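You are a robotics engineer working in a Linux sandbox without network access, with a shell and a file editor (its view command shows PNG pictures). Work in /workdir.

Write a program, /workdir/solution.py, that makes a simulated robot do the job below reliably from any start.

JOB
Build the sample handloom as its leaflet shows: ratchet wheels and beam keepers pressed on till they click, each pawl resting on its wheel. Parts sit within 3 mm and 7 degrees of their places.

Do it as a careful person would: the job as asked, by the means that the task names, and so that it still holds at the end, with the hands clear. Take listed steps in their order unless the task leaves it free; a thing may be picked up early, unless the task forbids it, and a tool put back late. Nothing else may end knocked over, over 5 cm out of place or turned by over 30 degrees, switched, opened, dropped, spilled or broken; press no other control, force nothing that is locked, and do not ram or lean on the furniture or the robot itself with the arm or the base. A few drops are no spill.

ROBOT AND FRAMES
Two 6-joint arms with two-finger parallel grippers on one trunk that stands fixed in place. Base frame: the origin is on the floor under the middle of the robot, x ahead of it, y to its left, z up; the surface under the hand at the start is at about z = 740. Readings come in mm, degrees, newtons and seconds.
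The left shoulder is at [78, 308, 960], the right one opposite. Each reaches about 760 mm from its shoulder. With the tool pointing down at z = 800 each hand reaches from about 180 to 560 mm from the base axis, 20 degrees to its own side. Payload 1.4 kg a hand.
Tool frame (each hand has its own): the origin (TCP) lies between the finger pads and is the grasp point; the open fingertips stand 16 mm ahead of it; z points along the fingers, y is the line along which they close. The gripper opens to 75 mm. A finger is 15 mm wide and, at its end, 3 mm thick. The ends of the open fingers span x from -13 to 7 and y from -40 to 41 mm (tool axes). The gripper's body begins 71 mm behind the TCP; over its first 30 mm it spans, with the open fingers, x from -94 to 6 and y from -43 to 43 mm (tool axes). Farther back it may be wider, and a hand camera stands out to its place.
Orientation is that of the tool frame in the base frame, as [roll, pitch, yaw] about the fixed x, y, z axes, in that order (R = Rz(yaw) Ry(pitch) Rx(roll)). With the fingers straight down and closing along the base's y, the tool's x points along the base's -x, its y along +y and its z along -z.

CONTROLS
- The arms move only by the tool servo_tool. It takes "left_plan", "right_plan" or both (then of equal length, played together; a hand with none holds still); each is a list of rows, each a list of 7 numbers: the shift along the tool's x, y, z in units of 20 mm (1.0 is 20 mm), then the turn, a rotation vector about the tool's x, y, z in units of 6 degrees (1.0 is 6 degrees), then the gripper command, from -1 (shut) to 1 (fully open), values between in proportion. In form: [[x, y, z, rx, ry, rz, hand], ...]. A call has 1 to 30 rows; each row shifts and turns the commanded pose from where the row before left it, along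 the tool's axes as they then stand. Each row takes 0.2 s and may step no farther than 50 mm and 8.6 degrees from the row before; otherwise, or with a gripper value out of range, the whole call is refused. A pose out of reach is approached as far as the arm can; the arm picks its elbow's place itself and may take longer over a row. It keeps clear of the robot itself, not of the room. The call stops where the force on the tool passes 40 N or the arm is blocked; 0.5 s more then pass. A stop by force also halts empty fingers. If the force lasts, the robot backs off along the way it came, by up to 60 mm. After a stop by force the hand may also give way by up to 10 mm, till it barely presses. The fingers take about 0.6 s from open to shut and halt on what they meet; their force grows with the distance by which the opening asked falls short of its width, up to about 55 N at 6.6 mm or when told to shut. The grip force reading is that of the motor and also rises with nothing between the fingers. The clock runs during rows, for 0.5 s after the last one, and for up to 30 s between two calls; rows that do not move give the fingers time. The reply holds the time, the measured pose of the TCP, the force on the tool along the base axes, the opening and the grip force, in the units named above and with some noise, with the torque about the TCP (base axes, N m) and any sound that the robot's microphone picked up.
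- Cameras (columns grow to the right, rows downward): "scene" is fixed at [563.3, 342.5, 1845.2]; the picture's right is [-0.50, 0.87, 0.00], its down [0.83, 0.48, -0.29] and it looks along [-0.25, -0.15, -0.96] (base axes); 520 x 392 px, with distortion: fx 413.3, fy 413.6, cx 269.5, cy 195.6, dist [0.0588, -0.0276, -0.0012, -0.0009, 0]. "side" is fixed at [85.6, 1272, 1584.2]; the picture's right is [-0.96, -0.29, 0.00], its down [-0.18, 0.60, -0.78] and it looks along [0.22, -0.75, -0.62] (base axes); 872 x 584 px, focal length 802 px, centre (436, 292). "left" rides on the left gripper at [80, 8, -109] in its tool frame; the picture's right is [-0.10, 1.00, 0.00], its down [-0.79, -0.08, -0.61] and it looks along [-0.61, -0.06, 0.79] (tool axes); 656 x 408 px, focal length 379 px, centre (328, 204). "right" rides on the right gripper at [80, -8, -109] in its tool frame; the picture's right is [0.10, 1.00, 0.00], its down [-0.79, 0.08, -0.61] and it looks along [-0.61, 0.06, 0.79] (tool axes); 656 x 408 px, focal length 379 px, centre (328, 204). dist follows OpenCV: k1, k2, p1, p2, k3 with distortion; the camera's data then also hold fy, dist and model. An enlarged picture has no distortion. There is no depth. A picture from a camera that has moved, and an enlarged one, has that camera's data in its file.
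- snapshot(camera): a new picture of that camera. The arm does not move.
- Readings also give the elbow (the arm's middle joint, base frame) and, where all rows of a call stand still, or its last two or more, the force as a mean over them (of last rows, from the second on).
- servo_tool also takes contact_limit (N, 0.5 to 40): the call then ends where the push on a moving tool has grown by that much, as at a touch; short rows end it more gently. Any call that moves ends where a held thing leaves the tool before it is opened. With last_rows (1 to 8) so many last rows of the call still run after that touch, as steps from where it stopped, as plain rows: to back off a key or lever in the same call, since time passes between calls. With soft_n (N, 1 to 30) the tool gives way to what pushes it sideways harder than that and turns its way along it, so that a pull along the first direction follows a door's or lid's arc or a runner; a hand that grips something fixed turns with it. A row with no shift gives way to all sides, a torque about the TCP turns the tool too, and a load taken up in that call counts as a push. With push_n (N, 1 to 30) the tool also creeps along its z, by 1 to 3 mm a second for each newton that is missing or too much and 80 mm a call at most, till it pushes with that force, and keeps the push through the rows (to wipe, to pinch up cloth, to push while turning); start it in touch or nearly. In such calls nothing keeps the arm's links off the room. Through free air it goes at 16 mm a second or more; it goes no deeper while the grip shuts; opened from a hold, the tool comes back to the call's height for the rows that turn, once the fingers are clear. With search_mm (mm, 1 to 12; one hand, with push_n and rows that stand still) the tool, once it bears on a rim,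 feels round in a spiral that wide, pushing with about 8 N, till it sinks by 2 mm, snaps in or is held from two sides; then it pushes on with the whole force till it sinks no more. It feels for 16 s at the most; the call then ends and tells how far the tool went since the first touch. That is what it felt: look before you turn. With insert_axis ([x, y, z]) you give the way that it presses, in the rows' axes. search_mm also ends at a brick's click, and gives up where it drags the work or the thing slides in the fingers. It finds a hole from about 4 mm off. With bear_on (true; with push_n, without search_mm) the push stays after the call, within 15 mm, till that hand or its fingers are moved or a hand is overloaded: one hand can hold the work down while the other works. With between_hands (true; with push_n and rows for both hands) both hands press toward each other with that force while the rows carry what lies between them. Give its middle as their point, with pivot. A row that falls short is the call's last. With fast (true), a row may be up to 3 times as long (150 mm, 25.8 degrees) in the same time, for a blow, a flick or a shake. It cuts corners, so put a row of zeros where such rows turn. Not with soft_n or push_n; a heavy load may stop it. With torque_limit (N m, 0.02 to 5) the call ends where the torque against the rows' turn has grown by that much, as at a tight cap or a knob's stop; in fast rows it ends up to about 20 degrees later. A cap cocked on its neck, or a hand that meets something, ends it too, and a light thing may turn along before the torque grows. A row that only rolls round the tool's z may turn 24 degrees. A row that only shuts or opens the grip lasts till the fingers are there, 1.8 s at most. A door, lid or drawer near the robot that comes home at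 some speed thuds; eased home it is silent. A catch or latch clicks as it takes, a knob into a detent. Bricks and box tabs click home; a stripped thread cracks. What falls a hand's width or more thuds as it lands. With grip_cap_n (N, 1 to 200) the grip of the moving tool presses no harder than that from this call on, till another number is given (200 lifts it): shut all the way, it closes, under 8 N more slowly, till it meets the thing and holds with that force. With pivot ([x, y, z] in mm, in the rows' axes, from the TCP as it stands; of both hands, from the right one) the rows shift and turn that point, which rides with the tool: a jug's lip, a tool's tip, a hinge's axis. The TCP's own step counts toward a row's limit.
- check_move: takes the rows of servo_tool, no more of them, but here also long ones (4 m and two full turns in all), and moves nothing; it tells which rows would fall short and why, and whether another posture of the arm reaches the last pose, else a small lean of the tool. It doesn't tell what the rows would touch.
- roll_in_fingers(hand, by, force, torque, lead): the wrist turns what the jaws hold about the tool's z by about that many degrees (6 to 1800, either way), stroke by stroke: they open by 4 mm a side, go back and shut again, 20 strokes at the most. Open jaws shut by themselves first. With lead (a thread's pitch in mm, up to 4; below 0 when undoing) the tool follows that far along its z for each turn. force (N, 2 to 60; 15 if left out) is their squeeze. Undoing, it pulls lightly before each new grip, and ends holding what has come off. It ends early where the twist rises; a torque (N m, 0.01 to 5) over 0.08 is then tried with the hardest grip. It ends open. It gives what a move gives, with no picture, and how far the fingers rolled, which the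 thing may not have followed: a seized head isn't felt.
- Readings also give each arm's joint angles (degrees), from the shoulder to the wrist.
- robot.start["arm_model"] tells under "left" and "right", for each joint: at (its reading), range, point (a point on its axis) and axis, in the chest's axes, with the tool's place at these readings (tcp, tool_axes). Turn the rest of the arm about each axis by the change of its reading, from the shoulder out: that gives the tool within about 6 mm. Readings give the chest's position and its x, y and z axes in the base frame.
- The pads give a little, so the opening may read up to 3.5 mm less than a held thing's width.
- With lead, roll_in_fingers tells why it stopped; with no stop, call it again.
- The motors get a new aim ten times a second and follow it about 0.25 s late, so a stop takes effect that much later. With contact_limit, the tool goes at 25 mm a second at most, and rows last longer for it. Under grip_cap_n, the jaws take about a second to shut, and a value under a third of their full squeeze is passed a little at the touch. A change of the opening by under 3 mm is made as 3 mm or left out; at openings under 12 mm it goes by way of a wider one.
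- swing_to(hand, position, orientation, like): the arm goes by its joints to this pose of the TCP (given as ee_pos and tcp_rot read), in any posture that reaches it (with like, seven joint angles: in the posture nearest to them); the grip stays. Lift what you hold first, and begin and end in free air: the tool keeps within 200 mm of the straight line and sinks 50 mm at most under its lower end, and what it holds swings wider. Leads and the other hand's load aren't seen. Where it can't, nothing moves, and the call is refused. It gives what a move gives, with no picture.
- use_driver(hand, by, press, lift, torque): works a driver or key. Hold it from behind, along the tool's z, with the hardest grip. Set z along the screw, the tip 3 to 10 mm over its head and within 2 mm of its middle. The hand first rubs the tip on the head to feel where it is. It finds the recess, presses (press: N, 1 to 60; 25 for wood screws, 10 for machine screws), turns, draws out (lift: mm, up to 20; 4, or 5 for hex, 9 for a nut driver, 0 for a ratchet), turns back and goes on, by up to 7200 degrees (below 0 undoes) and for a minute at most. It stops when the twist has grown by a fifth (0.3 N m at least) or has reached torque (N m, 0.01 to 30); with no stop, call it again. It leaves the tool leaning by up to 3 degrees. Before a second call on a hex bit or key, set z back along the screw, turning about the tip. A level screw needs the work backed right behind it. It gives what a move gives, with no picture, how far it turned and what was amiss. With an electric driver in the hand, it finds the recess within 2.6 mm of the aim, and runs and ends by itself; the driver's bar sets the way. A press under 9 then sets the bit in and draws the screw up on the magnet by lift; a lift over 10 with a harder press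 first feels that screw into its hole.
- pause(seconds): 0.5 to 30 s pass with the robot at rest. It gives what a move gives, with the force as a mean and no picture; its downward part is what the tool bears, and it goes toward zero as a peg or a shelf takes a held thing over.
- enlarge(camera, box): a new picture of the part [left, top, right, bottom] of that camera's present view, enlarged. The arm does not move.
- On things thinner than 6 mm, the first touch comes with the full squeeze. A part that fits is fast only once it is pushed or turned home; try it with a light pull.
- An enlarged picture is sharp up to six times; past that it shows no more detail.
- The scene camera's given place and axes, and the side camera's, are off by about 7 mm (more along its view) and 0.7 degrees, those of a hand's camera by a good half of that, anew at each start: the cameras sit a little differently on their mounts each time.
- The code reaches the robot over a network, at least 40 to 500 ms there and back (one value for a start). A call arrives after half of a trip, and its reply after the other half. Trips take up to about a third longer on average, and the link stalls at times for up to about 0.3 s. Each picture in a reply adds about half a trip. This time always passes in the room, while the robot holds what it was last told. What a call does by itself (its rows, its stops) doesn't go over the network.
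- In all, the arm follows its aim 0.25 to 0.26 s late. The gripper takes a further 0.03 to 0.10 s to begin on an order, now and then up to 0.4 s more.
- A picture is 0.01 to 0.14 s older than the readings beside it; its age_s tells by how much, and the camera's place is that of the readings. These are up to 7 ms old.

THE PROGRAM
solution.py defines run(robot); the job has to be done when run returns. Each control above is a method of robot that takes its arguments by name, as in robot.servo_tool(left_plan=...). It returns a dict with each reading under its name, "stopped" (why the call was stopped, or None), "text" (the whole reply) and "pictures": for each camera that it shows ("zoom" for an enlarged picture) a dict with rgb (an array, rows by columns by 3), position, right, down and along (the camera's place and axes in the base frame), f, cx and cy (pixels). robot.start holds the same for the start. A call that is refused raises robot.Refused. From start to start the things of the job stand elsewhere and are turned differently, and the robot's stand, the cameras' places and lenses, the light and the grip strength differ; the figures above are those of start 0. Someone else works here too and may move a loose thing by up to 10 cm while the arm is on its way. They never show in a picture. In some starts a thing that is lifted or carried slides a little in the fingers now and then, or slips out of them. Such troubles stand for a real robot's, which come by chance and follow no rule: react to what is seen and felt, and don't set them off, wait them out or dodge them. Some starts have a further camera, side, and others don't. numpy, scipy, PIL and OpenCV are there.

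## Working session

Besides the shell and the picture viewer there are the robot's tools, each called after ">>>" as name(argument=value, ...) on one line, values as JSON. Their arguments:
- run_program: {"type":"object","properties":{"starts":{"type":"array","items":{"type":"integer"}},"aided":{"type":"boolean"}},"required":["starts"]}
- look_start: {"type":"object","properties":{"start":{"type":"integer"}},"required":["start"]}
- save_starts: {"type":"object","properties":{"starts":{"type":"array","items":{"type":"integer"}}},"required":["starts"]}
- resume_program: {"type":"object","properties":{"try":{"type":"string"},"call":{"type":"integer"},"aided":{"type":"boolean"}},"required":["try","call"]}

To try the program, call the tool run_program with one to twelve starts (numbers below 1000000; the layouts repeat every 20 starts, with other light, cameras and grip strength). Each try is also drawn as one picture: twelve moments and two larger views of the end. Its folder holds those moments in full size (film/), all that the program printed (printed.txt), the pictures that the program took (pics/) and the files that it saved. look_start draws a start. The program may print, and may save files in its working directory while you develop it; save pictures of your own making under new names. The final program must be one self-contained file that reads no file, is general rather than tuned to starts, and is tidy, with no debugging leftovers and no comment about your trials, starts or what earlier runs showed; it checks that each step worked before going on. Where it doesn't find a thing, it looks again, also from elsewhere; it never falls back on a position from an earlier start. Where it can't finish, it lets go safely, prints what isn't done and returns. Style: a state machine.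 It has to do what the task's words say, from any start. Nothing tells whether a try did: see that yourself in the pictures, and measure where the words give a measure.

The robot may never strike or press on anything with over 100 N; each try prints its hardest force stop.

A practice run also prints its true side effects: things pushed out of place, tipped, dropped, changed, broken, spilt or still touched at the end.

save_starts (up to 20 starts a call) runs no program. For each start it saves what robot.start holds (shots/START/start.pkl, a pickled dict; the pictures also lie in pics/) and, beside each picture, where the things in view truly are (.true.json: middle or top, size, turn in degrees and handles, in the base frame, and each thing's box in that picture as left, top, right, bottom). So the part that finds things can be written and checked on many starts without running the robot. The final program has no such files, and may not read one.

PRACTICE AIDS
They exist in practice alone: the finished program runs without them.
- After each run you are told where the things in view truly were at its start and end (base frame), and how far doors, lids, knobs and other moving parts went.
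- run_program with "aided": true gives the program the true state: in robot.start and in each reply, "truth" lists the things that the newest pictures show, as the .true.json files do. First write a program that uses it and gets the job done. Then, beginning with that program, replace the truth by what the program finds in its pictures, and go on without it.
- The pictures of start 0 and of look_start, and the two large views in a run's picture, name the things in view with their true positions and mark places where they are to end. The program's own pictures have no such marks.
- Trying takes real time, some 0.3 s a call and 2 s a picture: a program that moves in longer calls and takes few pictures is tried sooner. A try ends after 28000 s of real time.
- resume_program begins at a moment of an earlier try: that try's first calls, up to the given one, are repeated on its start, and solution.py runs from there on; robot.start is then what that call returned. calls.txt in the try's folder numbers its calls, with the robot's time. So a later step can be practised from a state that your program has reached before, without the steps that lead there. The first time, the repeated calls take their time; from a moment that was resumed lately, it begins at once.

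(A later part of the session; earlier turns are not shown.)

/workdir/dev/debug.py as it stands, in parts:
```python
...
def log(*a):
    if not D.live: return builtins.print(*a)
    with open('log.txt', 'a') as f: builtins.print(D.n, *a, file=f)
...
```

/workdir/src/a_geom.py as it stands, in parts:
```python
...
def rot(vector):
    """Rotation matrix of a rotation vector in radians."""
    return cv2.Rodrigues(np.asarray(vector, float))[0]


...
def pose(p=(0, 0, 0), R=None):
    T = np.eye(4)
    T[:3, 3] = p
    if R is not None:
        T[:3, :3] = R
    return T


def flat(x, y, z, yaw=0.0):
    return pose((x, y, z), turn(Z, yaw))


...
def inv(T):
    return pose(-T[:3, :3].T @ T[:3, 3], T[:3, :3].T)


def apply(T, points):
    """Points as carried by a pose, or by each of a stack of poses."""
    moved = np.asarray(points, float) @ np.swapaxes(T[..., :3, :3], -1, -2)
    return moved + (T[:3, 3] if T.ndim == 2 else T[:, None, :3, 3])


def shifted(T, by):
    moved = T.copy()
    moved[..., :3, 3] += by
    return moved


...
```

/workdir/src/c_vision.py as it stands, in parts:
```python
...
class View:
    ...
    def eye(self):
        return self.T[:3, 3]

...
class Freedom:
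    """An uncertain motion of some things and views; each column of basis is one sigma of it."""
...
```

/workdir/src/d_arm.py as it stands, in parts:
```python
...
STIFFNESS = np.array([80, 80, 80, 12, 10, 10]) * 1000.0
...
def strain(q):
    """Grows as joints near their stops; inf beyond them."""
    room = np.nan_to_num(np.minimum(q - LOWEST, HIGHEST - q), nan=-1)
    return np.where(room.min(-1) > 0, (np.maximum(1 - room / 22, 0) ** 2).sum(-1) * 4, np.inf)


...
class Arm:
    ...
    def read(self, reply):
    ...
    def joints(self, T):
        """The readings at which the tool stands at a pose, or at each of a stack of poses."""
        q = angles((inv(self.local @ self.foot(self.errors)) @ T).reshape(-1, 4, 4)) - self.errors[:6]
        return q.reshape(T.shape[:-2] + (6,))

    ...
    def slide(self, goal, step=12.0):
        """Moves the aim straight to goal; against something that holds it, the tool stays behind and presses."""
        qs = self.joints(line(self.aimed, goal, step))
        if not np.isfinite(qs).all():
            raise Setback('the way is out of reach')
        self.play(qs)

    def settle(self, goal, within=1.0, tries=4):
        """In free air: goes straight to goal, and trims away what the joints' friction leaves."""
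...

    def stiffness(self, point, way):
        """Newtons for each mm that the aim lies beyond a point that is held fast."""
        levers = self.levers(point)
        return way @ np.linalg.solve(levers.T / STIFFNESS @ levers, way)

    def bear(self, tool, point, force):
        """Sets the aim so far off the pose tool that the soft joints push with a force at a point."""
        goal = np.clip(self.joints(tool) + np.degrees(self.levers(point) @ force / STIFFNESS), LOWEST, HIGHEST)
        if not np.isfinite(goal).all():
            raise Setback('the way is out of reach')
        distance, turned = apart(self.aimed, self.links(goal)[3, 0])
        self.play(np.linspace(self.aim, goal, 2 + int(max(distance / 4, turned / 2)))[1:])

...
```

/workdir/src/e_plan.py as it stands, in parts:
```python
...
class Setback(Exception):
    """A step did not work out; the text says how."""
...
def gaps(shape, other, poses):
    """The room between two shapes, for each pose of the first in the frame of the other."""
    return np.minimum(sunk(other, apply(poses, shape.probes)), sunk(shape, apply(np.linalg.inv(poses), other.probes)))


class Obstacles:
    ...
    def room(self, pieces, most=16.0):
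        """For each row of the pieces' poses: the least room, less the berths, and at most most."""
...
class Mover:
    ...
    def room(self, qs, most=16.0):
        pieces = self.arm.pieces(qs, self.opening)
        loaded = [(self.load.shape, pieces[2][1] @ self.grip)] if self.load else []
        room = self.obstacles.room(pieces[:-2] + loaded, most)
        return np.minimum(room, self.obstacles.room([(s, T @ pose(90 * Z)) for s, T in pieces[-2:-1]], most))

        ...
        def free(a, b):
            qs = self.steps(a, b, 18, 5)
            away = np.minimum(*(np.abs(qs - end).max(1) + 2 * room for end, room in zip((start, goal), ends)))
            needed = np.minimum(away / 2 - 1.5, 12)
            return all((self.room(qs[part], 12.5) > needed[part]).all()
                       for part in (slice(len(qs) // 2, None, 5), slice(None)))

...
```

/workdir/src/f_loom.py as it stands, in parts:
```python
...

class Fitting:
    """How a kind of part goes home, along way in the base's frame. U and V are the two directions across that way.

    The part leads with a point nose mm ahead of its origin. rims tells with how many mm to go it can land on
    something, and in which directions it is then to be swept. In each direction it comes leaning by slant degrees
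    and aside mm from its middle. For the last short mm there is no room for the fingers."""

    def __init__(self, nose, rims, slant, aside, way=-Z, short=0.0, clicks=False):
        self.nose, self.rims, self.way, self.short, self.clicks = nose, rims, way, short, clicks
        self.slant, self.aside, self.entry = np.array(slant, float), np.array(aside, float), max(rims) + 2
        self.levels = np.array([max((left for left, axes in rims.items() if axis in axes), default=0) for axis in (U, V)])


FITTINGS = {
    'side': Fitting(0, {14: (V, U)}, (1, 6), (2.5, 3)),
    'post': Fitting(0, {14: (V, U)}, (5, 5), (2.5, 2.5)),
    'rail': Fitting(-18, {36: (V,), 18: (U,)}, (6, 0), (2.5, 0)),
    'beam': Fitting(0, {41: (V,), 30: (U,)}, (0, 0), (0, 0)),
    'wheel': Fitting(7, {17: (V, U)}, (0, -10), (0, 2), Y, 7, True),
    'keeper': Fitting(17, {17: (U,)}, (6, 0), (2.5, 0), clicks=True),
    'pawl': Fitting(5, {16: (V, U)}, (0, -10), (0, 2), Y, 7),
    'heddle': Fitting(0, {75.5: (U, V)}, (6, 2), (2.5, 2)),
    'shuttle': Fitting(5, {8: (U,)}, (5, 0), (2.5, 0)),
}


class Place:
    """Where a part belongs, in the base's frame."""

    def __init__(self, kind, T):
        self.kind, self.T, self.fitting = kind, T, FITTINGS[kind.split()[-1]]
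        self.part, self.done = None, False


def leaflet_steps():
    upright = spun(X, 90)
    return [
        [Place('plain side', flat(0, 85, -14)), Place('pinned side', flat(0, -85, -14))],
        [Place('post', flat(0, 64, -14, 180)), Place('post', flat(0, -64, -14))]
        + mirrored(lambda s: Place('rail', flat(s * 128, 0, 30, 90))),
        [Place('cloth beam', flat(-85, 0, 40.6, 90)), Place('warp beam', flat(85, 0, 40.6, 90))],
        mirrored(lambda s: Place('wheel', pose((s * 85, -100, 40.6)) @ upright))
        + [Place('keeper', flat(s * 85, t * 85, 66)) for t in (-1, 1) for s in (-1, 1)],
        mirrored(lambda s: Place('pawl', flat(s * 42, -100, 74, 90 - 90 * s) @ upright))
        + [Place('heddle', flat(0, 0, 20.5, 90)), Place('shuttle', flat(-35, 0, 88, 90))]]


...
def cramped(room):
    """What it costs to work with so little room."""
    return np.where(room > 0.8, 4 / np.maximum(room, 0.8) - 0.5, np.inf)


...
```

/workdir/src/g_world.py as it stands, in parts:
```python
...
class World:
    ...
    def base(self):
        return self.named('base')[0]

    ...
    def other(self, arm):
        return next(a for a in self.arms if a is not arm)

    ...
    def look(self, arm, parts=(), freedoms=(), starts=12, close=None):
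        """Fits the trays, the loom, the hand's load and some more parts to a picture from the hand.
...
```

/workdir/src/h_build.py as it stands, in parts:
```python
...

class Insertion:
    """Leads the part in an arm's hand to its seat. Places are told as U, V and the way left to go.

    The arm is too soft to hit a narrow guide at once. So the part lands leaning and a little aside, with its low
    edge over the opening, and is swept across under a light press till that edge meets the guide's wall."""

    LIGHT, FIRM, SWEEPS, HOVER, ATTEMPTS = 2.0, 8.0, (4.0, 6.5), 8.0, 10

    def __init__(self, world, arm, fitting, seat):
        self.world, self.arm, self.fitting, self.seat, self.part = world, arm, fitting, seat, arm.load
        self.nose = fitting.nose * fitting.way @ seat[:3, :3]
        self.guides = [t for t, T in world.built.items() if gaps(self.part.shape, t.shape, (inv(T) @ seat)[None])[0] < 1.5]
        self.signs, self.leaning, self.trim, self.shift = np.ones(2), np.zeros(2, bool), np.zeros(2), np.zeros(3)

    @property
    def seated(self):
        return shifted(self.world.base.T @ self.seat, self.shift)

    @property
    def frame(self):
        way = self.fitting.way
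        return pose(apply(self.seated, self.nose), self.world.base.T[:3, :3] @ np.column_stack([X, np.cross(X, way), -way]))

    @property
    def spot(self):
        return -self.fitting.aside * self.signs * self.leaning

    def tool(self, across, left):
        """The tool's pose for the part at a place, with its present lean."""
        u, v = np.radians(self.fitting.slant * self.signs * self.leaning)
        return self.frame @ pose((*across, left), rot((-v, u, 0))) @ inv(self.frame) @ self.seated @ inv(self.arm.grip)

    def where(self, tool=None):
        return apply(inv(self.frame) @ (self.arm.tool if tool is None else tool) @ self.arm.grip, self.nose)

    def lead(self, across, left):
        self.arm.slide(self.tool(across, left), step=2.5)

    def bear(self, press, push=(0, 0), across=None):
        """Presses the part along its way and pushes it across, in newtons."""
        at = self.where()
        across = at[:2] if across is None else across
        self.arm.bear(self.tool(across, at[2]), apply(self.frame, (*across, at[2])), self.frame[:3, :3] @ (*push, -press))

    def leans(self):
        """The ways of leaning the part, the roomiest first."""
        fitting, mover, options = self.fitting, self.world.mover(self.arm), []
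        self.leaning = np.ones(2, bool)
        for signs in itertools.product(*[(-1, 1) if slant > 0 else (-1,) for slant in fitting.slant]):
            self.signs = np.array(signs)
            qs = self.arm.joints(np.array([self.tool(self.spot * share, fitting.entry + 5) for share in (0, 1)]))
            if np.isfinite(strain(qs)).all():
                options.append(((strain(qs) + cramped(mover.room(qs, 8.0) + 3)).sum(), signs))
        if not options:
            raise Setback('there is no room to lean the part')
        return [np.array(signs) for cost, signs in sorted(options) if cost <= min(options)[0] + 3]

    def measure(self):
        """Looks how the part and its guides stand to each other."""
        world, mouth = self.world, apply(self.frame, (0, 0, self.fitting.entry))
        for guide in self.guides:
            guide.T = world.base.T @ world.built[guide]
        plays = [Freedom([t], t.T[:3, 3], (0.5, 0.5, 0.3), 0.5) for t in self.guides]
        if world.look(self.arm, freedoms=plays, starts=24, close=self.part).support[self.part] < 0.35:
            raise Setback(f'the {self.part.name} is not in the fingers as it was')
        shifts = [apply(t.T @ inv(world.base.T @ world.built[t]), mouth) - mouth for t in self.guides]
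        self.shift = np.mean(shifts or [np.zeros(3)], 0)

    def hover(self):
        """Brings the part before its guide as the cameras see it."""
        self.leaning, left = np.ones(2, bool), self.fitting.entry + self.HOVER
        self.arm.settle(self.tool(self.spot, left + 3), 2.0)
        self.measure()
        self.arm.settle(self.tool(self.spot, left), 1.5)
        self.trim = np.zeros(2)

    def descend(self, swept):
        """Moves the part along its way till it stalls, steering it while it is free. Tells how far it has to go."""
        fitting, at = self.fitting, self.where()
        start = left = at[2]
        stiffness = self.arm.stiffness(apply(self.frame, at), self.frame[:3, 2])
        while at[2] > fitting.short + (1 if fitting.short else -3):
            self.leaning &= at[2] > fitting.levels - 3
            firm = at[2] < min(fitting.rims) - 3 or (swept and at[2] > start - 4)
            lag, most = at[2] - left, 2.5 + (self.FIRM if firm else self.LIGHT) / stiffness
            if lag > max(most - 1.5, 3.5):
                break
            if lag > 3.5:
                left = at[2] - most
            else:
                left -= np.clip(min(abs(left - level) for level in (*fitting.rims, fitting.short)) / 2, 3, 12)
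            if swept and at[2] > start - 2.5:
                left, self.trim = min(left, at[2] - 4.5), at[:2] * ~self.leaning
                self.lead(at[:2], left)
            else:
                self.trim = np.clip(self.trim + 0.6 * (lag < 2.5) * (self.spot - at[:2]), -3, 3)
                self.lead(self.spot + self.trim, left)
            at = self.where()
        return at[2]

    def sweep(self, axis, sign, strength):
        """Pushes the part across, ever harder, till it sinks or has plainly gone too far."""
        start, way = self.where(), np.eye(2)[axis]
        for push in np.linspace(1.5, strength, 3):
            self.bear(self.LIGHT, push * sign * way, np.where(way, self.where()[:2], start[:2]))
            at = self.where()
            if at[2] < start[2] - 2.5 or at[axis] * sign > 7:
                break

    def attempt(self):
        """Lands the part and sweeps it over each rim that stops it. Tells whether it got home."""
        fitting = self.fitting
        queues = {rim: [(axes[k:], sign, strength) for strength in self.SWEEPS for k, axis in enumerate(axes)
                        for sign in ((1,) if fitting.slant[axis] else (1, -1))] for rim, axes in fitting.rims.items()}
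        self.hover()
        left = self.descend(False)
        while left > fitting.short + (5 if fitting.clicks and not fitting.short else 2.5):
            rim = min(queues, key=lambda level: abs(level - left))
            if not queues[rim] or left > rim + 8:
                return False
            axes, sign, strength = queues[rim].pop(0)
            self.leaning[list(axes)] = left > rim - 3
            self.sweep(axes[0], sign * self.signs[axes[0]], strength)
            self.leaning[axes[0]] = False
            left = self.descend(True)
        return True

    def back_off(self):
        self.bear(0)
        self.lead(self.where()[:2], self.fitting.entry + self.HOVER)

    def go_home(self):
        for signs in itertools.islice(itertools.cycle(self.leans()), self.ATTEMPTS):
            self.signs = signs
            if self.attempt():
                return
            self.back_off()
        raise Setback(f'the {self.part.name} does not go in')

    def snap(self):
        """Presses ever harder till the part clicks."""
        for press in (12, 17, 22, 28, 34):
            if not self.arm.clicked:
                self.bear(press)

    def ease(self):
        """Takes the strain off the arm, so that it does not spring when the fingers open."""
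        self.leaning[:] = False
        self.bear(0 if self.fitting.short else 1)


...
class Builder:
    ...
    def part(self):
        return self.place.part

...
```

View /workdir/v/a.png

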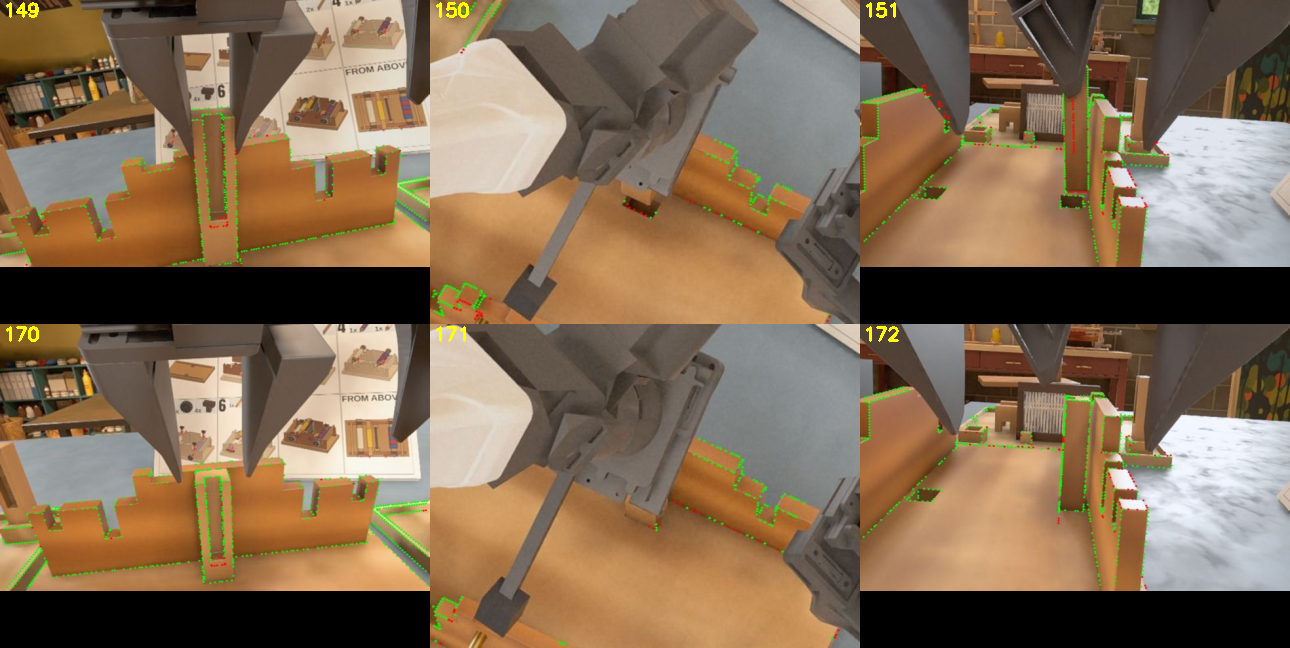

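```bash
cd /workdir && python3 - <<'E'
def sub(f,a,b,n=1):
    s=open(f).read(); assert s.count(a)>=1,(f,a); open(f,'w').write(s.replace(a,b) if n==0 else s.replace(a,b,n))
sub('src/b_models.py','34.5','37.5',0)
sub('src/f_loom.py',"flat(0, 64, -14, 180)), Place('post', flat(0, -64, -14))","flat(0, 64, -17, 180)), Place('post', flat(0, -64, -17))")
s=open('src/f_loom.py').read(); a=s.index('class Fitting'); b=s.index('class Place')
s=s[:a]+'''class Fitting:
    """How a kind of part goes home, along way in the base's frame. U and V are the two directions across that way.

    The part leads with a point nose mm ahead of its origin. rims tells with how many mm to go it can land on
    something, and in which directions it is then to be swept. In each direction it comes leaning by slant degrees
    and aside mm from its middle, and its guides may give way by give mm. For the last short mm there is no room
    for the fingers."""

    def __init__(self, nose, rims, slant, aside, give=(0, 0), way=-Z, short=0.0, clicks=False):
        self.nose, self.rims, self.way, self.short, self.clicks = nose, rims, way, short, clicks
        self.slant, self.aside, self.give = (np.array(pair, float) for pair in (slant, aside, give))
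        self.levels = np.array([max((left for left, axes in rims.items() if axis in axes), default=0) for axis in (U, V)])
        self.entry = max(rims) + 2


FITTINGS = {
    'side': Fitting(0, {14: (V, U)}, (1, 12), (3, 4)),
    'post': Fitting(0, {17: (V, U)}, (8, 8), (4, 4)),
    'rail': Fitting(-18, {36: (V,), 18: (U,)}, (12, 0), (3.5, 0), (0, 4)),
    'beam': Fitting(0, {41: (V,), 30: (U,)}, (0, 0), (0, 0), (0, 3)),
    'wheel': Fitting(7, {17: (V, U)}, (0, -12), (0, 3), way=Y, short=7, clicks=True),
    'keeper': Fitting(17, {17: (U,)}, (12, 0), (4, 0), clicks=True),
    'pawl': Fitting(5, {16: (V, U)}, (0, -12), (0, 3), way=Y, short=4),
    'heddle': Fitting(0, {72.5: (U, V)}, (10, 2), (3.5, 2), (4, 4)),
    'shuttle': Fitting(5, {8: (U,)}, (8, 0), (4, 0)),
}


'''+s[b:]
open('src/f_loom.py','w').write(s)
s=open('src/d_arm.py').read(); a=s.index('    def stiffness('); b=s.index('    def bear')
s=s[:a]+'''    def compliance(self, point):
        """How far such a point gives way, in mm for each newton."""
        levers = self.levers(point)
        return levers.T / STIFFNESS @ levers

'''+s[b:]
open('src/d_arm.py','w').write(s)
s=open('src/h_build.py').read(); a=s.index('class Insertion'); b=s.index('    def snap')
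s=s[:a]+'''class Insertion:
    """Leads the part in an arm's hand to its seat. Places are told as U, V and the way left to go.

    The arm is too soft to hit a narrow guide at once. So the part lands leaning and a little aside, with its low
    edge over the opening, and is swept across under a light press till that edge meets the guide's wall."""

    LIGHT, FIRM, PUSH = 3.5, 8.0, 4.5
    HOVER, ASTRAY, ATTEMPTS = 8.0, 7.0, 8

    def __init__(self, world, arm, fitting, seat):
        self.world, self.arm, self.fitting, self.seat, self.part = world, arm, fitting, seat, arm.load
        self.nose = fitting.nose * fitting.way @ seat[:3, :3]
        self.guides = [t for t, T in world.built.items() if gaps(self.part.shape, t.shape, (inv(T) @ seat)[None])[0] < 1.5]
        self.signs, self.steep, self.leaning, self.shift = np.ones(2), 1.0, np.zeros(2, bool), np.zeros(3)

    @property
    def seated(self):
        return shifted(self.world.base.T @ self.seat, self.shift)

    @property
    def frame(self):
        way = self.fitting.way
        return pose(apply(self.seated, self.nose), self.world.base.T[:3, :3] @ np.column_stack([X, np.cross(X, way), -way]))

    @property
    def spot(self):
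        return -self.fitting.aside * self.signs * self.leaning

    def tool(self, across, left):
        """The tool's pose for the part at a place, with its present lean."""
        u, v = np.radians(self.fitting.slant * self.signs * self.leaning * self.steep)
        return self.frame @ pose((*across, left), rot((-v, u, 0))) @ inv(self.frame) @ self.seated @ inv(self.arm.grip)

    def where(self, tool=None):
        return apply(inv(self.frame) @ (self.arm.tool if tool is None else tool) @ self.arm.grip, self.nose)

    def compliance(self):
        axes = self.frame[:3, :3]
        return axes.T @ self.arm.compliance(apply(self.frame, self.where())) @ axes

    def lag(self, press):
        """How far the aim has to lie beyond the part to press it with so many newtons."""
        return 2.5 + press / np.linalg.inv(self.compliance())[2, 2]

    def lead(self, across, left):
        self.arm.slide(self.tool(across, left), step=2.5)

    def bear(self, press, push=(0, 0), across=None):
        """Presses the part along its way and pushes it across, in newtons."""
        at = self.where()
        across = at[:2] if across is None else across
        self.arm.bear(self.tool(across, at[2]), apply(self.frame, at), self.frame[:3, :3] @ (*push, -press))

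    def leans(self):
        """The ways of leaning the part, as signs and steepness, the roomiest first."""
        fitting, mover, options = self.fitting, self.world.mover(self.arm), []
        self.leaning = np.ones(2, bool)
        for steep, *signs in itertools.product((1.0, 0.5), *[(-1, 1) if slant > 0 else (-1,) for slant in fitting.slant]):
            self.signs, self.steep = np.array(signs), steep
            qs = self.arm.joints(np.array([self.tool(self.spot * share, fitting.entry + 5) for share in (0, 1)]))
            if np.isfinite(strain(qs)).all():
                options.append(((strain(qs) + cramped(mover.room(qs, 8.0) + 3)).sum() - 7 * steep, signs, steep))
        if not options:
            raise Setback('there is no room to lean the part')
        return [(np.array(signs), steep) for cost, signs, steep in sorted(options) if cost <= min(options)[0] + 3]

    def measure(self):
        """Looks how the part and its guides stand to each other."""
        world, mouth = self.world, apply(self.frame, (0, 0, self.fitting.entry))
        for guide in self.guides:
            guide.T = world.base.T @ world.built[guide]
        plays = [Freedom([t], t.T[:3, 3], (0.5, 0.5, 0.3), 0.5) for t in self.guides]
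        if world.look(self.arm, freedoms=plays, starts=24, close=self.part).support[self.part] < 0.35:
            raise Setback(f'the {self.part.name} is not in the fingers as it was')
        shifts = [apply(t.T @ inv(world.base.T @ world.built[t]), mouth) - mouth for t in self.guides]
        self.shift = np.mean(shifts or [np.zeros(3)], 0)

    def hover(self):
        """Brings the part before its guide as the cameras see it."""
        self.leaning, left = np.ones(2, bool), self.fitting.entry + self.HOVER
        self.arm.settle(self.tool(self.spot, left + 3), 2.0)
        self.measure()
        self.arm.settle(self.tool(self.spot, left), 1.5)

    def descend(self, press):
        """Moves the part on till it stalls under a press, steering it while it is free. Tells how far it has to go."""
        fitting, at, aim = self.fitting, self.where(), self.where(self.arm.aimed)
        start, across, left = at[2], aim[:2], aim[2]
        while at[2] > fitting.short + (1 if fitting.short else -3):
            self.leaning &= at[2] > fitting.levels - 4
            if at[2] < start - 5:
                press = self.FIRM if at[2] < min(fitting.rims) - 4 else self.LIGHT
            lag, most = at[2] - left, self.lag(press)
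            if lag > max(most - 1.5, 4):
                break
            if lag < 3.5:
                across = self.spot + np.clip(across + 0.6 * (self.spot - at[:2]) - self.spot, -3, 3)
                left -= np.clip(min(abs(left - level) for level in (*fitting.rims, fitting.short)) / 2, 3, 12)
            else:
                left = max(left - 8, at[2] - max(most, 5.5))
            self.lead(across, left)
            at = self.where()
        return at[2]

    def sweep(self, axis, sign, beyond):
        """Pushes the part across till it sinks or stays at least so far beyond its middle, and sets it upright."""
        way, softness, give = np.eye(2)[axis] * sign, self.compliance()[axis, axis], self.fitting.give[axis]
        start = at = self.where()
        for offset in np.arange(5, 40, 4):
            before = at
            self.bear(self.LIGHT, offset / softness * way, start[:2])
            at = self.where()
            stays = at[:2] @ way > beyond + give and (at - before)[:2] @ way < 1.5
            hard = offset - (at - start)[:2] @ way > min(self.PUSH * softness, 22)
            if at[2] < start[2] - 3.5 or stays or hard or at[:2] @ way > self.ASTRAY + give - 2:
                break
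        self.leaning[axis] = False
        self.lead(at[:2] + way, at[2] - self.lag(self.LIGHT))

    def attempt(self):
        """Lands the part and sweeps it over each rim that stops it. Tells whether it got home."""
        fitting = self.fitting
        queues = {rim: [(axes[k:], sign, beyond) for sign, beyond in ((1, 0.5), (-1, -1), (1, 2.5)) for k in range(len(axes))]
                  for rim, axes in fitting.rims.items()}
        self.hover()
        left = self.descend(self.LIGHT)
        while (np.abs(self.where()[:2]) < self.ASTRAY + fitting.give).all():
            if left < fitting.short + (5 if fitting.clicks and not fitting.short else 2.5):
                return True
            rim = min(queues, key=lambda level: abs(level - left))
            if not queues[rim] or left > rim + 9:
                break
            axes, sign, beyond = queues[rim].pop(0)
            self.leaning[list(axes)] = sign > 0 and left > rim - 2.5
            self.sweep(axes[0], sign * self.signs[axes[0]], beyond)
            left = self.descend(self.FIRM)
        return False

    def back_off(self):
        self.bear(0)
        self.lead(self.where()[:2], self.fitting.entry + self.HOVER)

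    def go_home(self):
        for self.signs, self.steep in itertools.islice(itertools.cycle(self.leans()), self.ATTEMPTS):
            if self.attempt():
                return
            self.back_off()
        raise Setback(f'the {self.part.name} does not go in')

'''+s[b:]
s=s.replace('''        self.bear(0 if self.fitting.short else 1)''','''        self.bear(0 if self.fitting.short else 2, across=self.where()[:2] * (self.fitting.give == 0))''')
open('src/h_build.py','w').write(s)
E
cat > dev/sum.sh <<'E'
#!/bin/bash
for d in /workdir/runs/$1_start*; do echo "-- ${d##*start}: $(grep -E 'ATTEMPT|placed|SETB|STOPP|Error' $d/log.txt | sed -E 's/ +/ /g; s/ATTEMPT //; s/(\.[0-9])[0-9]+/\1/g; s/ True/+/; s/ False/-/; s/^[0-9]+ placed/=/; s/ (side|beam)//' | cut -c1-90 | tr '\n' ';' | sed 's/;=/=/g' | cut -c1-${2:-700})"; done
E
chmod +x dev/sum.sh; python3 dev/mk.py "stop=name=='insert' and s.place.kind=='wheel'"
```

```text
1883 lines
```

```bash
cd /workdir && python3 dev/mk.py "stop=name=='release' and s.place.kind=='wheel'"
```

```text
1883 lines
```

>>> run_program(starts=[10,3,0,4,13,15])

```text
start 10: the program ran to its end; ended at 312 s after 190 calls; force stops 1, the hardest at 46 N; side effects: sampler side0 is still touched; picture: runs/019_start10/film.png
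truly, at the start (base frame, mm): loom base middle [343.0, 262.0, 751.0], turned -90.0 degrees; pinned loom side middle [368.0, 643.0, 801.0], turned 0.0 degrees; cross rail middle [368.0, 595.0, 771.0], turned 0.0 degrees; cloth beam middle [353.0, 31.0, 772.0], turned -93.0 degrees; pawl middle [374.0, -133.0, 751.0], turned -3.0 degrees; heddle post middle [245.0, 488.0, 804.0], turned -90.0 degrees; plain loom side middle [368.0, 697.0, 801.0], turned 0.0 degrees; cross rail middle [368.0, 553.0, 771.0], turned 0.0 degrees; warp beam middle [349.0, -33.0, 772.0], turned -93.0 degrees; pawl middle [452.0, -137.0, 751.0], turned -3.0 degrees; heddle post middle [489.0, 487.0, 804.0], turned -90.0 degrees; heddle middle [367.0, 511.0, 794.0], turned 0.0 degrees; sample shuttle middle [346.0, -81.0, 755.0], turned -93.0 degrees; beam keeper middle [236.0, -173.0, 764.0], turned -3.0 degrees; beam keeper middle [306.0, -177.0, 764.0], turned -3.0 degrees; beam keeper middle [375.0, -181.0, 764.0], turned -3.0 degrees
truly, at the end (base frame, mm): loom base middle [343.0, 262.0, 751.0], turned -90.0 degrees; pinned loom side middle [259.0, 273.0, 816.0], turned -89.0 degrees; cross rail middle [368.0, 595.0, 771.0], turned 0.0 degrees; cloth beam middle [353.0, 31.0, 772.0], turned -93.0 degrees; pawl middle [374.0, -133.0, 751.0], turned -3.0 degrees; heddle post middle [245.0, 488.0, 804.0], turned -90.0 degrees; plain loom side middle [427.0, 261.0, 801.0], turned -90.0 degrees; cross rail middle [367.0, 553.0, 771.0], turned 0.0 degrees; warp beam middle [349.0, -33.0, 772.0], turned -93.0 degrees; pawl middle [452.0, -137.0, 751.0], turned -3.0 degrees; heddle post middle [489.0, 487.0, 804.0], turned -90.0 degrees; heddle middle [367.0, 511.0, 794.0], turned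 0.0 degrees; sample shuttle middle [346.0, -81.0, 755.0], turned -93.0 degrees; beam keeper middle [236.0, -173.0, 764.0], turned -3.0 degrees; beam keeper middle [306.0, -177.0, 764.0], turned -3.0 degrees; beam keeper middle [375.0, -181.0, 764.0], turned -3.0 degrees
ts limit at 46 N (the readings are from after the stop); the commanded pose is now the measured one

start 3: the program ran to its end; ended at 937 s after 571 calls; force stops 0; side effects: none; picture: runs/019_start3/film.png
truly, at the start (base frame, mm): loom base middle [343.0, 245.0, 751.0], turned -175.0 degrees; pinned loom side middle [336.0, 660.0, 801.0], turned -9.0 degrees; cross rail middle [328.0, 612.0, 771.0], turned -9.0 degrees; cloth beam middle [375.0, 45.0, 772.0], turned -98.0 degrees; pawl middle [384.0, -120.0, 751.0], turned -8.0 degrees; heddle post middle [190.0, 526.0, 804.0], turned -99.0 degrees; plain loom side middle [345.0, 713.0, 801.0], turned -9.0 degrees; cross rail middle [321.0, 571.0, 771.0], turned -9.0 degrees; warp beam middle [367.0, -18.0, 772.0], turned -98.0 degrees; pawl middle [462.0, -130.0, 751.0], turned -8.0 degrees; heddle post middle [431.0, 486.0, 804.0], turned -99.0 degrees; heddle middle [314.0, 530.0, 794.0], turned -9.0 degrees; sample shuttle middle [360.0, -66.0, 755.0], turned -98.0 degrees; beam keeper middle [243.0, -149.0, 764.0], turned -8.0 degrees; beam keeper middle [313.0, -158.0, 764.0], turned -8.0 degrees; beam keeper middle [382.0, -168.0, 764.0], turned -8.0 degrees
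truly, at the end (base frame, mm): loom base middle [343.0, 245.0, 751.0], turned -175.0 degrees; pinned loom side middle [353.0, 150.0, 800.0], turned 5.0 degrees; cross rail middle [216.0, 233.0, 814.0], turned -85.0 degrees; cloth beam middle [260.0, 237.0, 803.0], turned 5.0 degrees; pawl middle [384.0, -119.0, 751.0], turned -7.0 degrees; heddle post middle [338.0, 308.0, 800.0], turned 5.0 degrees; plain loom side middle [336.0, 329.0, 800.0], turned 5.0 degrees; cross rail middle [471.0, 257.0, 814.0], turned 95.0 degrees; warp beam middle [429.0, 252.0, 803.0], turned 5.0 degrees; pawl middle [462.0, -130.0, 751.0], turned -7.0 degrees; heddle post middle [349.0, 181.0, 800.0], turned -174.0 degrees; heddle middle [314.0, 529.0, 794.0], turned -9.0 degrees; sample shuttle middle [360.0, -66.0, 755.0], turned -97.0 degrees; beam keeper middle [243.0, -149.0, 764.0], turned -7.0 degrees; beam keeper middle [313.0, -158.0, 764.0], turned -7.0 degrees; beam keeper middle [382.0, -168.0, 764.0], turned -7.0 degrees
ring the {self.part.name} to its place')
<run_path>.Setback: no way to bring the wheel to its place

start 0: the program ran to its end; ended at 878 s after 727 calls; force stops 0; side effects: none; picture: runs/019_start0/film.png
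truly, at the start (base frame, mm): loom base middle [345.0, 172.0, 751.0], turned -89.0 degrees; pinned loom side middle [328.0, 560.0, 801.0], turned 3.0 degrees; cross rail middle [330.0, 512.0, 771.0], turned 3.0 degrees; cloth beam middle [358.0, -59.0, 772.0], turned -93.0 degrees; pawl middle [380.0, -223.0, 751.0], turned -3.0 degrees; heddle post middle [215.0, 397.0, 804.0], turned -87.0 degrees; plain loom side middle [325.0, 614.0, 801.0], turned 3.0 degrees; cross rail middle [333.0, 470.0, 771.0], turned 3.0 degrees; warp beam middle [355.0, -123.0, 772.0], turned -93.0 degrees; pawl middle [458.0, -227.0, 751.0], turned -3.0 degrees; heddle post middle [459.0, 411.0, 804.0], turned -87.0 degrees; heddle middle [335.0, 428.0, 794.0], turned 3.0 degrees; sample shuttle middle [352.0, -171.0, 755.0], turned -93.0 degrees; beam keeper middle [201.0, -278.0, 760.0], turned 171.0 degrees; beam keeper middle [312.0, -267.0, 764.0], turned -3.0 degrees; beam keeper middle [356.0, -289.0, 765.0], turned -3.0 degrees
truly, at the end (base frame, mm): loom base middle [345.0, 172.0, 751.0], turned -89.0 degrees; pinned loom side middle [250.0, 171.0, 800.0], turned -89.0 degrees; cross rail middle [343.0, 301.0, 814.0], turned 1.0 degrees; cloth beam middle [344.0, 258.0, 803.0], turned -89.0 degrees; pawl middle [380.0, -223.0, 751.0], turned -3.0 degrees; heddle post middle [410.0, 173.0, 800.0], turned -89.0 degrees; plain loom side middle [430.0, 174.0, 800.0], turned -89.0 degrees; cross rail middle [348.0, 44.0, 814.0], turned 1.0 degrees; warp beam middle [349.0, 88.0, 803.0], turned -89.0 degrees; pawl middle [458.0, -227.0, 751.0], turned -3.0 degrees; heddle post middle [281.0, 171.0, 800.0], turned 91.0 degrees; heddle middle [335.0, 428.0, 794.0], turned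 3.0 degrees; sample shuttle middle [352.0, -171.0, 755.0], turned -93.0 degrees; beam keeper middle [201.0, -278.0, 760.0], turned 171.0 degrees; beam keeper middle [312.0, -267.0, 764.0], turned -3.0 degrees; beam keeper middle [356.0, -289.0, 764.0], turned -3.0 degrees
ring the {self.part.name} to its place')
<run_path>.Setback: no way to bring the wheel to its place

start 4: the program ran to its end; ended at 789 s after 640 calls; force stops 0; side effects: none; picture: runs/019_start4/film.png
truly, at the start (base frame, mm): loom base middle [420.0, 212.0, 751.0], turned -89.0 degrees; pinned loom side middle [393.0, 600.0, 801.0], turned -5.0 degrees; cross rail middle [389.0, 552.0, 771.0], turned -5.0 degrees; cloth beam middle [389.0, -33.0, 772.0], turned -88.0 degrees; pawl middle [427.0, -194.0, 751.0], turned 2.0 degrees; heddle post middle [259.0, 454.0, 804.0], turned -95.0 degrees; plain loom side middle [397.0, 653.0, 801.0], turned -5.0 degrees; cross rail middle [386.0, 510.0, 771.0], turned -5.0 degrees; warp beam middle [392.0, -97.0, 772.0], turned -88.0 degrees; pawl middle [505.0, -190.0, 751.0], turned 2.0 degrees; heddle post middle [502.0, 434.0, 804.0], turned -95.0 degrees; heddle middle [382.0, 468.0, 794.0], turned -5.0 degrees; sample shuttle middle [393.0, -145.0, 755.0], turned -88.0 degrees; beam keeper middle [293.0, -247.0, 764.0], turned 2.0 degrees; beam keeper middle [363.0, -244.0, 764.0], turned 2.0 degrees; beam keeper middle [433.0, -241.0, 764.0], turned 2.0 degrees
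truly, at the end (base frame, mm): loom base middle [420.0, 212.0, 751.0], turned -89.0 degrees; pinned loom side middle [325.0, 209.0, 801.0], turned -89.0 degrees; cross rail middle [416.0, 339.0, 814.0], turned 1.0 degrees; cloth beam middle [389.0, -33.0, 772.0], turned -88.0 degrees; pawl middle [427.0, -194.0, 751.0], turned 2.0 degrees; heddle post middle [484.0, 213.0, 800.0], turned -88.0 degrees; plain loom side middle [505.0, 213.0, 800.0], turned -89.0 degrees; cross rail middle [385.0, 511.0, 771.0], turned -5.0 degrees; warp beam middle [392.0, -97.0, 772.0], turned -88.0 degrees; pawl middle [505.0, -190.0, 751.0], turned 2.0 degrees; heddle post middle [356.0, 210.0, 800.0], turned 91.0 degrees; heddle middle [382.0, 469.0, 794.0], turned -5.0 degrees; sample shuttle middle [393.0, -145.0, 755.0], turned -88.0 degrees; beam keeper middle [293.0, -247.0, 764.0], turned 2.0 degrees; beam keeper middle [363.0, -244.0, 764.0], turned 2.0 degrees; beam keeper middle [433.0, -241.0, 764.0], turned 2.0 degrees
pped in row 1 (left hand): the held thing left the tool; the commanded pose is now the measured one

start 13: the program ran to its end; ended at 1335 s after 997 calls; force stops 0; side effects: none; picture: runs/019_start13/film.png
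truly, at the start (base frame, mm): loom base middle [418.0, 177.0, 751.0], turned -88.0 degrees; pinned loom side middle [455.0, 554.0, 801.0], turned 1.0 degrees; cross rail middle [456.0, 506.0, 771.0], turned 1.0 degrees; cloth beam middle [405.0, -57.0, 772.0], turned -88.0 degrees; pawl middle [443.0, -217.0, 751.0], turned 2.0 degrees; heddle post middle [335.0, 397.0, 804.0], turned -89.0 degrees; plain loom side middle [455.0, 608.0, 801.0], turned 1.0 degrees; cross rail middle [456.0, 464.0, 771.0], turned 1.0 degrees; warp beam middle [408.0, -121.0, 772.0], turned -88.0 degrees; pawl middle [520.0, -214.0, 751.0], turned 2.0 degrees; heddle post middle [579.0, 399.0, 804.0], turned -89.0 degrees; heddle middle [457.0, 422.0, 794.0], turned 1.0 degrees; sample shuttle middle [409.0, -169.0, 755.0], turned -88.0 degrees; beam keeper middle [309.0, -271.0, 764.0], turned 2.0 degrees; beam keeper middle [379.0, -268.0, 764.0], turned 2.0 degrees; beam keeper middle [449.0, -265.0, 764.0], turned 2.0 degrees
truly, at the end (base frame, mm): loom base middle [418.0, 176.0, 751.0], turned -88.0 degrees; pinned loom side middle [323.0, 174.0, 800.0], turned -88.0 degrees; cross rail middle [414.0, 304.0, 814.0], turned 2.0 degrees; cloth beam middle [416.0, 262.0, 803.0], turned -88.0 degrees; pawl middle [443.0, -217.0, 751.0], turned 2.0 degrees; heddle post middle [482.0, 178.0, 800.0], turned -88.0 degrees; plain loom side middle [503.0, 179.0, 800.0], turned -88.0 degrees; cross rail middle [423.0, 49.0, 814.0], turned 1.0 degrees; warp beam middle [422.0, 92.0, 803.0], turned -88.0 degrees; pawl middle [520.0, -214.0, 751.0], turned 2.0 degrees; heddle post middle [354.0, 175.0, 800.0], turned 92.0 degrees; heddle middle [457.0, 422.0, 794.0], turned 1.0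 degrees; sample shuttle middle [409.0, -168.0, 755.0], turned -88.0 degrees; beam keeper middle [309.0, -271.0, 764.0], turned 2.0 degrees; beam keeper middle [379.0, -268.0, 764.0], turned 2.0 degrees; beam keeper middle [449.0, -265.0, 764.0], turned 2.0 degrees
ring the {self.part.name} to its place')
<run_path>.Setback: no way to bring the wheel to its place

start 15: the program ran to its end; ended at 1090 s after 760 calls; force stops 0; side effects: none; picture: runs/019_start15/film.png
truly, at the start (base frame, mm): loom base middle [409.0, 261.0, 751.0], turned -93.0 degrees; pinned loom side middle [369.0, 647.0, 801.0], turned -1.0 degrees; cross rail middle [368.0, 599.0, 771.0], turned -1.0 degrees; cloth beam middle [357.0, 28.0, 772.0], turned -86.0 degrees; pawl middle [398.0, -132.0, 751.0], turned 4.0 degrees; heddle post middle [244.0, 494.0, 804.0], turned -91.0 degrees; plain loom side middle [371.0, 701.0, 801.0], turned -1.0 degrees; cross rail middle [367.0, 557.0, 771.0], turned -1.0 degrees; warp beam middle [361.0, -36.0, 772.0], turned -86.0 degrees; pawl middle [476.0, -127.0, 751.0], turned 4.0 degrees; heddle post middle [488.0, 488.0, 804.0], turned -91.0 degrees; heddle middle [366.0, 515.0, 794.0], turned -1.0 degrees; sample shuttle middle [364.0, -84.0, 755.0], turned -86.0 degrees; beam keeper middle [266.0, -189.0, 764.0], turned 4.0 degrees; beam keeper middle [336.0, -184.0, 764.0], turned 4.0 degrees; beam keeper middle [406.0, -180.0, 764.0], turned 4.0 degrees
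truly, at the end (base frame, mm): loom base middle [409.0, 261.0, 751.0], turned -93.0 degrees; pinned loom side middle [315.0, 266.0, 800.0], turned -93.0 degrees; cross rail middle [417.0, 389.0, 814.0], turned -3.0 degrees; cloth beam middle [415.0, 346.0, 803.0], turned -93.0 degrees; pawl middle [398.0, -132.0, 751.0], turned 4.0 degrees; heddle post middle [473.0, 258.0, 800.0], turned -93.0 degrees; plain loom side middle [494.0, 257.0, 800.0], turned -93.0 degrees; cross rail middle [404.0, 133.0, 814.0], turned -3.0 degrees; warp beam middle [407.0, 176.0, 803.0], turned -93.0 degrees; pawl middle [476.0, -127.0, 751.0], turned 4.0 degrees; heddle post middle [345.0, 264.0, 800.0], turned 87.0 degrees; heddle middle [366.0, 515.0, 794.0], turned -1.0 degrees; sample shuttle middle [364.0, -84.0, 755.0], turned -86.0 degrees; beam keeper middle [266.0, -189.0, 764.0], turned 4.0 degrees; beam keeper middle [336.0, -184.0, 764.0], turned 4.0 degrees; beam keeper middle [406.0, -180.0, 764.0], turned 4.0 degrees
ring the {self.part.name} to its place')
<run_path>.Setback: no way to bring the wheel to its place
```

```bash
cd /workdir; dev/sum.sh 019
```

```text
-- 0: 104 plain-;162 plain-;185 plain+= 1.2 0.4;258 pinned-;277 pinned+= 0.6 0.3;334 post+= 1.2 0.2;415 post+= 0.6 0.4;484 rail-;528 rail-;568 rail+= 0.7 0.3;620 rail+= 0.8 0.2;668 cloth+= 0.6 0.2;721 warp+= 1.3 0.1;727 SETBACK no way to bring the wheel to its place;
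-- 10: 102 plain-;130 plain-;153 plain+= 0.9 0.3;190 STOPPED stopped in row 1 (left hand): the force on the tool passed its limit at 46 N (;190 SETBACK the left arm was stopped: stopped in row 1 (left hand): the force on the tool ;
-- 13: 71 plain-;92 plain-;147 plain-;159 plain-;172 plain-;205 plain+= 0.7 0.2;269 pinned-;309 pinned-;344 pinned-;394 pinned+= 0.5 0.3;478 post-;534 post-;567 post+= 0.2 0.9;665 post+= 1.1 0.5;732 rail-;772 rail+= 0.2 0.2;832 rail-;871 rail-;896 rail+= 0.8 0.0;947 cloth+= 0.6 0.3;991 warp+= 1.3 0.2;997 SETBACK no way to bring the wheel to its place;
-- 15: 92 plain-;147 plain-;204 plain+= 0.5 0.1;249 pinned+= 1.4 0.5;319 post+= 0.8 0.8;408 post-;435 post-;467 post+= 0.5 0.2;517 rail+= 1.4 0.4;583 rail-;628 rail-;655 rail+= 1.0 0.4;701 cloth+= 2.0 0.3;754 warp+= 1.1 0.1;760 SETBACK no way to bring the wheel to its place;
-- 3: 67 plain-;87 plain-;121 plain+= 1.2 0.2;172 pinned+= 0.6 0.3;250 post-;283 post+= 0.5 0.1;328 post+= 1.6 1.0;376 rail+= 1.0 1.7;438 rail-;468 rail+= 0.4 0.5;516 cloth+= 1.2 0.2;565 warp+= 1.2 0.1;571 SETBACK no way to bring the wheel to its place;
-- 4: 57 plain-;106 plain-;130 plain-;159 plain-;219 plain-;240 plain+= 0.9 0.1;319 pinned-;358 pinned-;409 pinned-;428 pinned+= 0.5 0.2;483 post+= 0.9 0.9;568 post+= 1.0 0.2;621 rail+= 0.5 0.2;640 STOPPED stopped in row 1 (left hand): the held thing left the tool; the commanded pose;640 SETBACK the left arm was stopped: stopped in row 1 (left hand): the held thing left th;
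```

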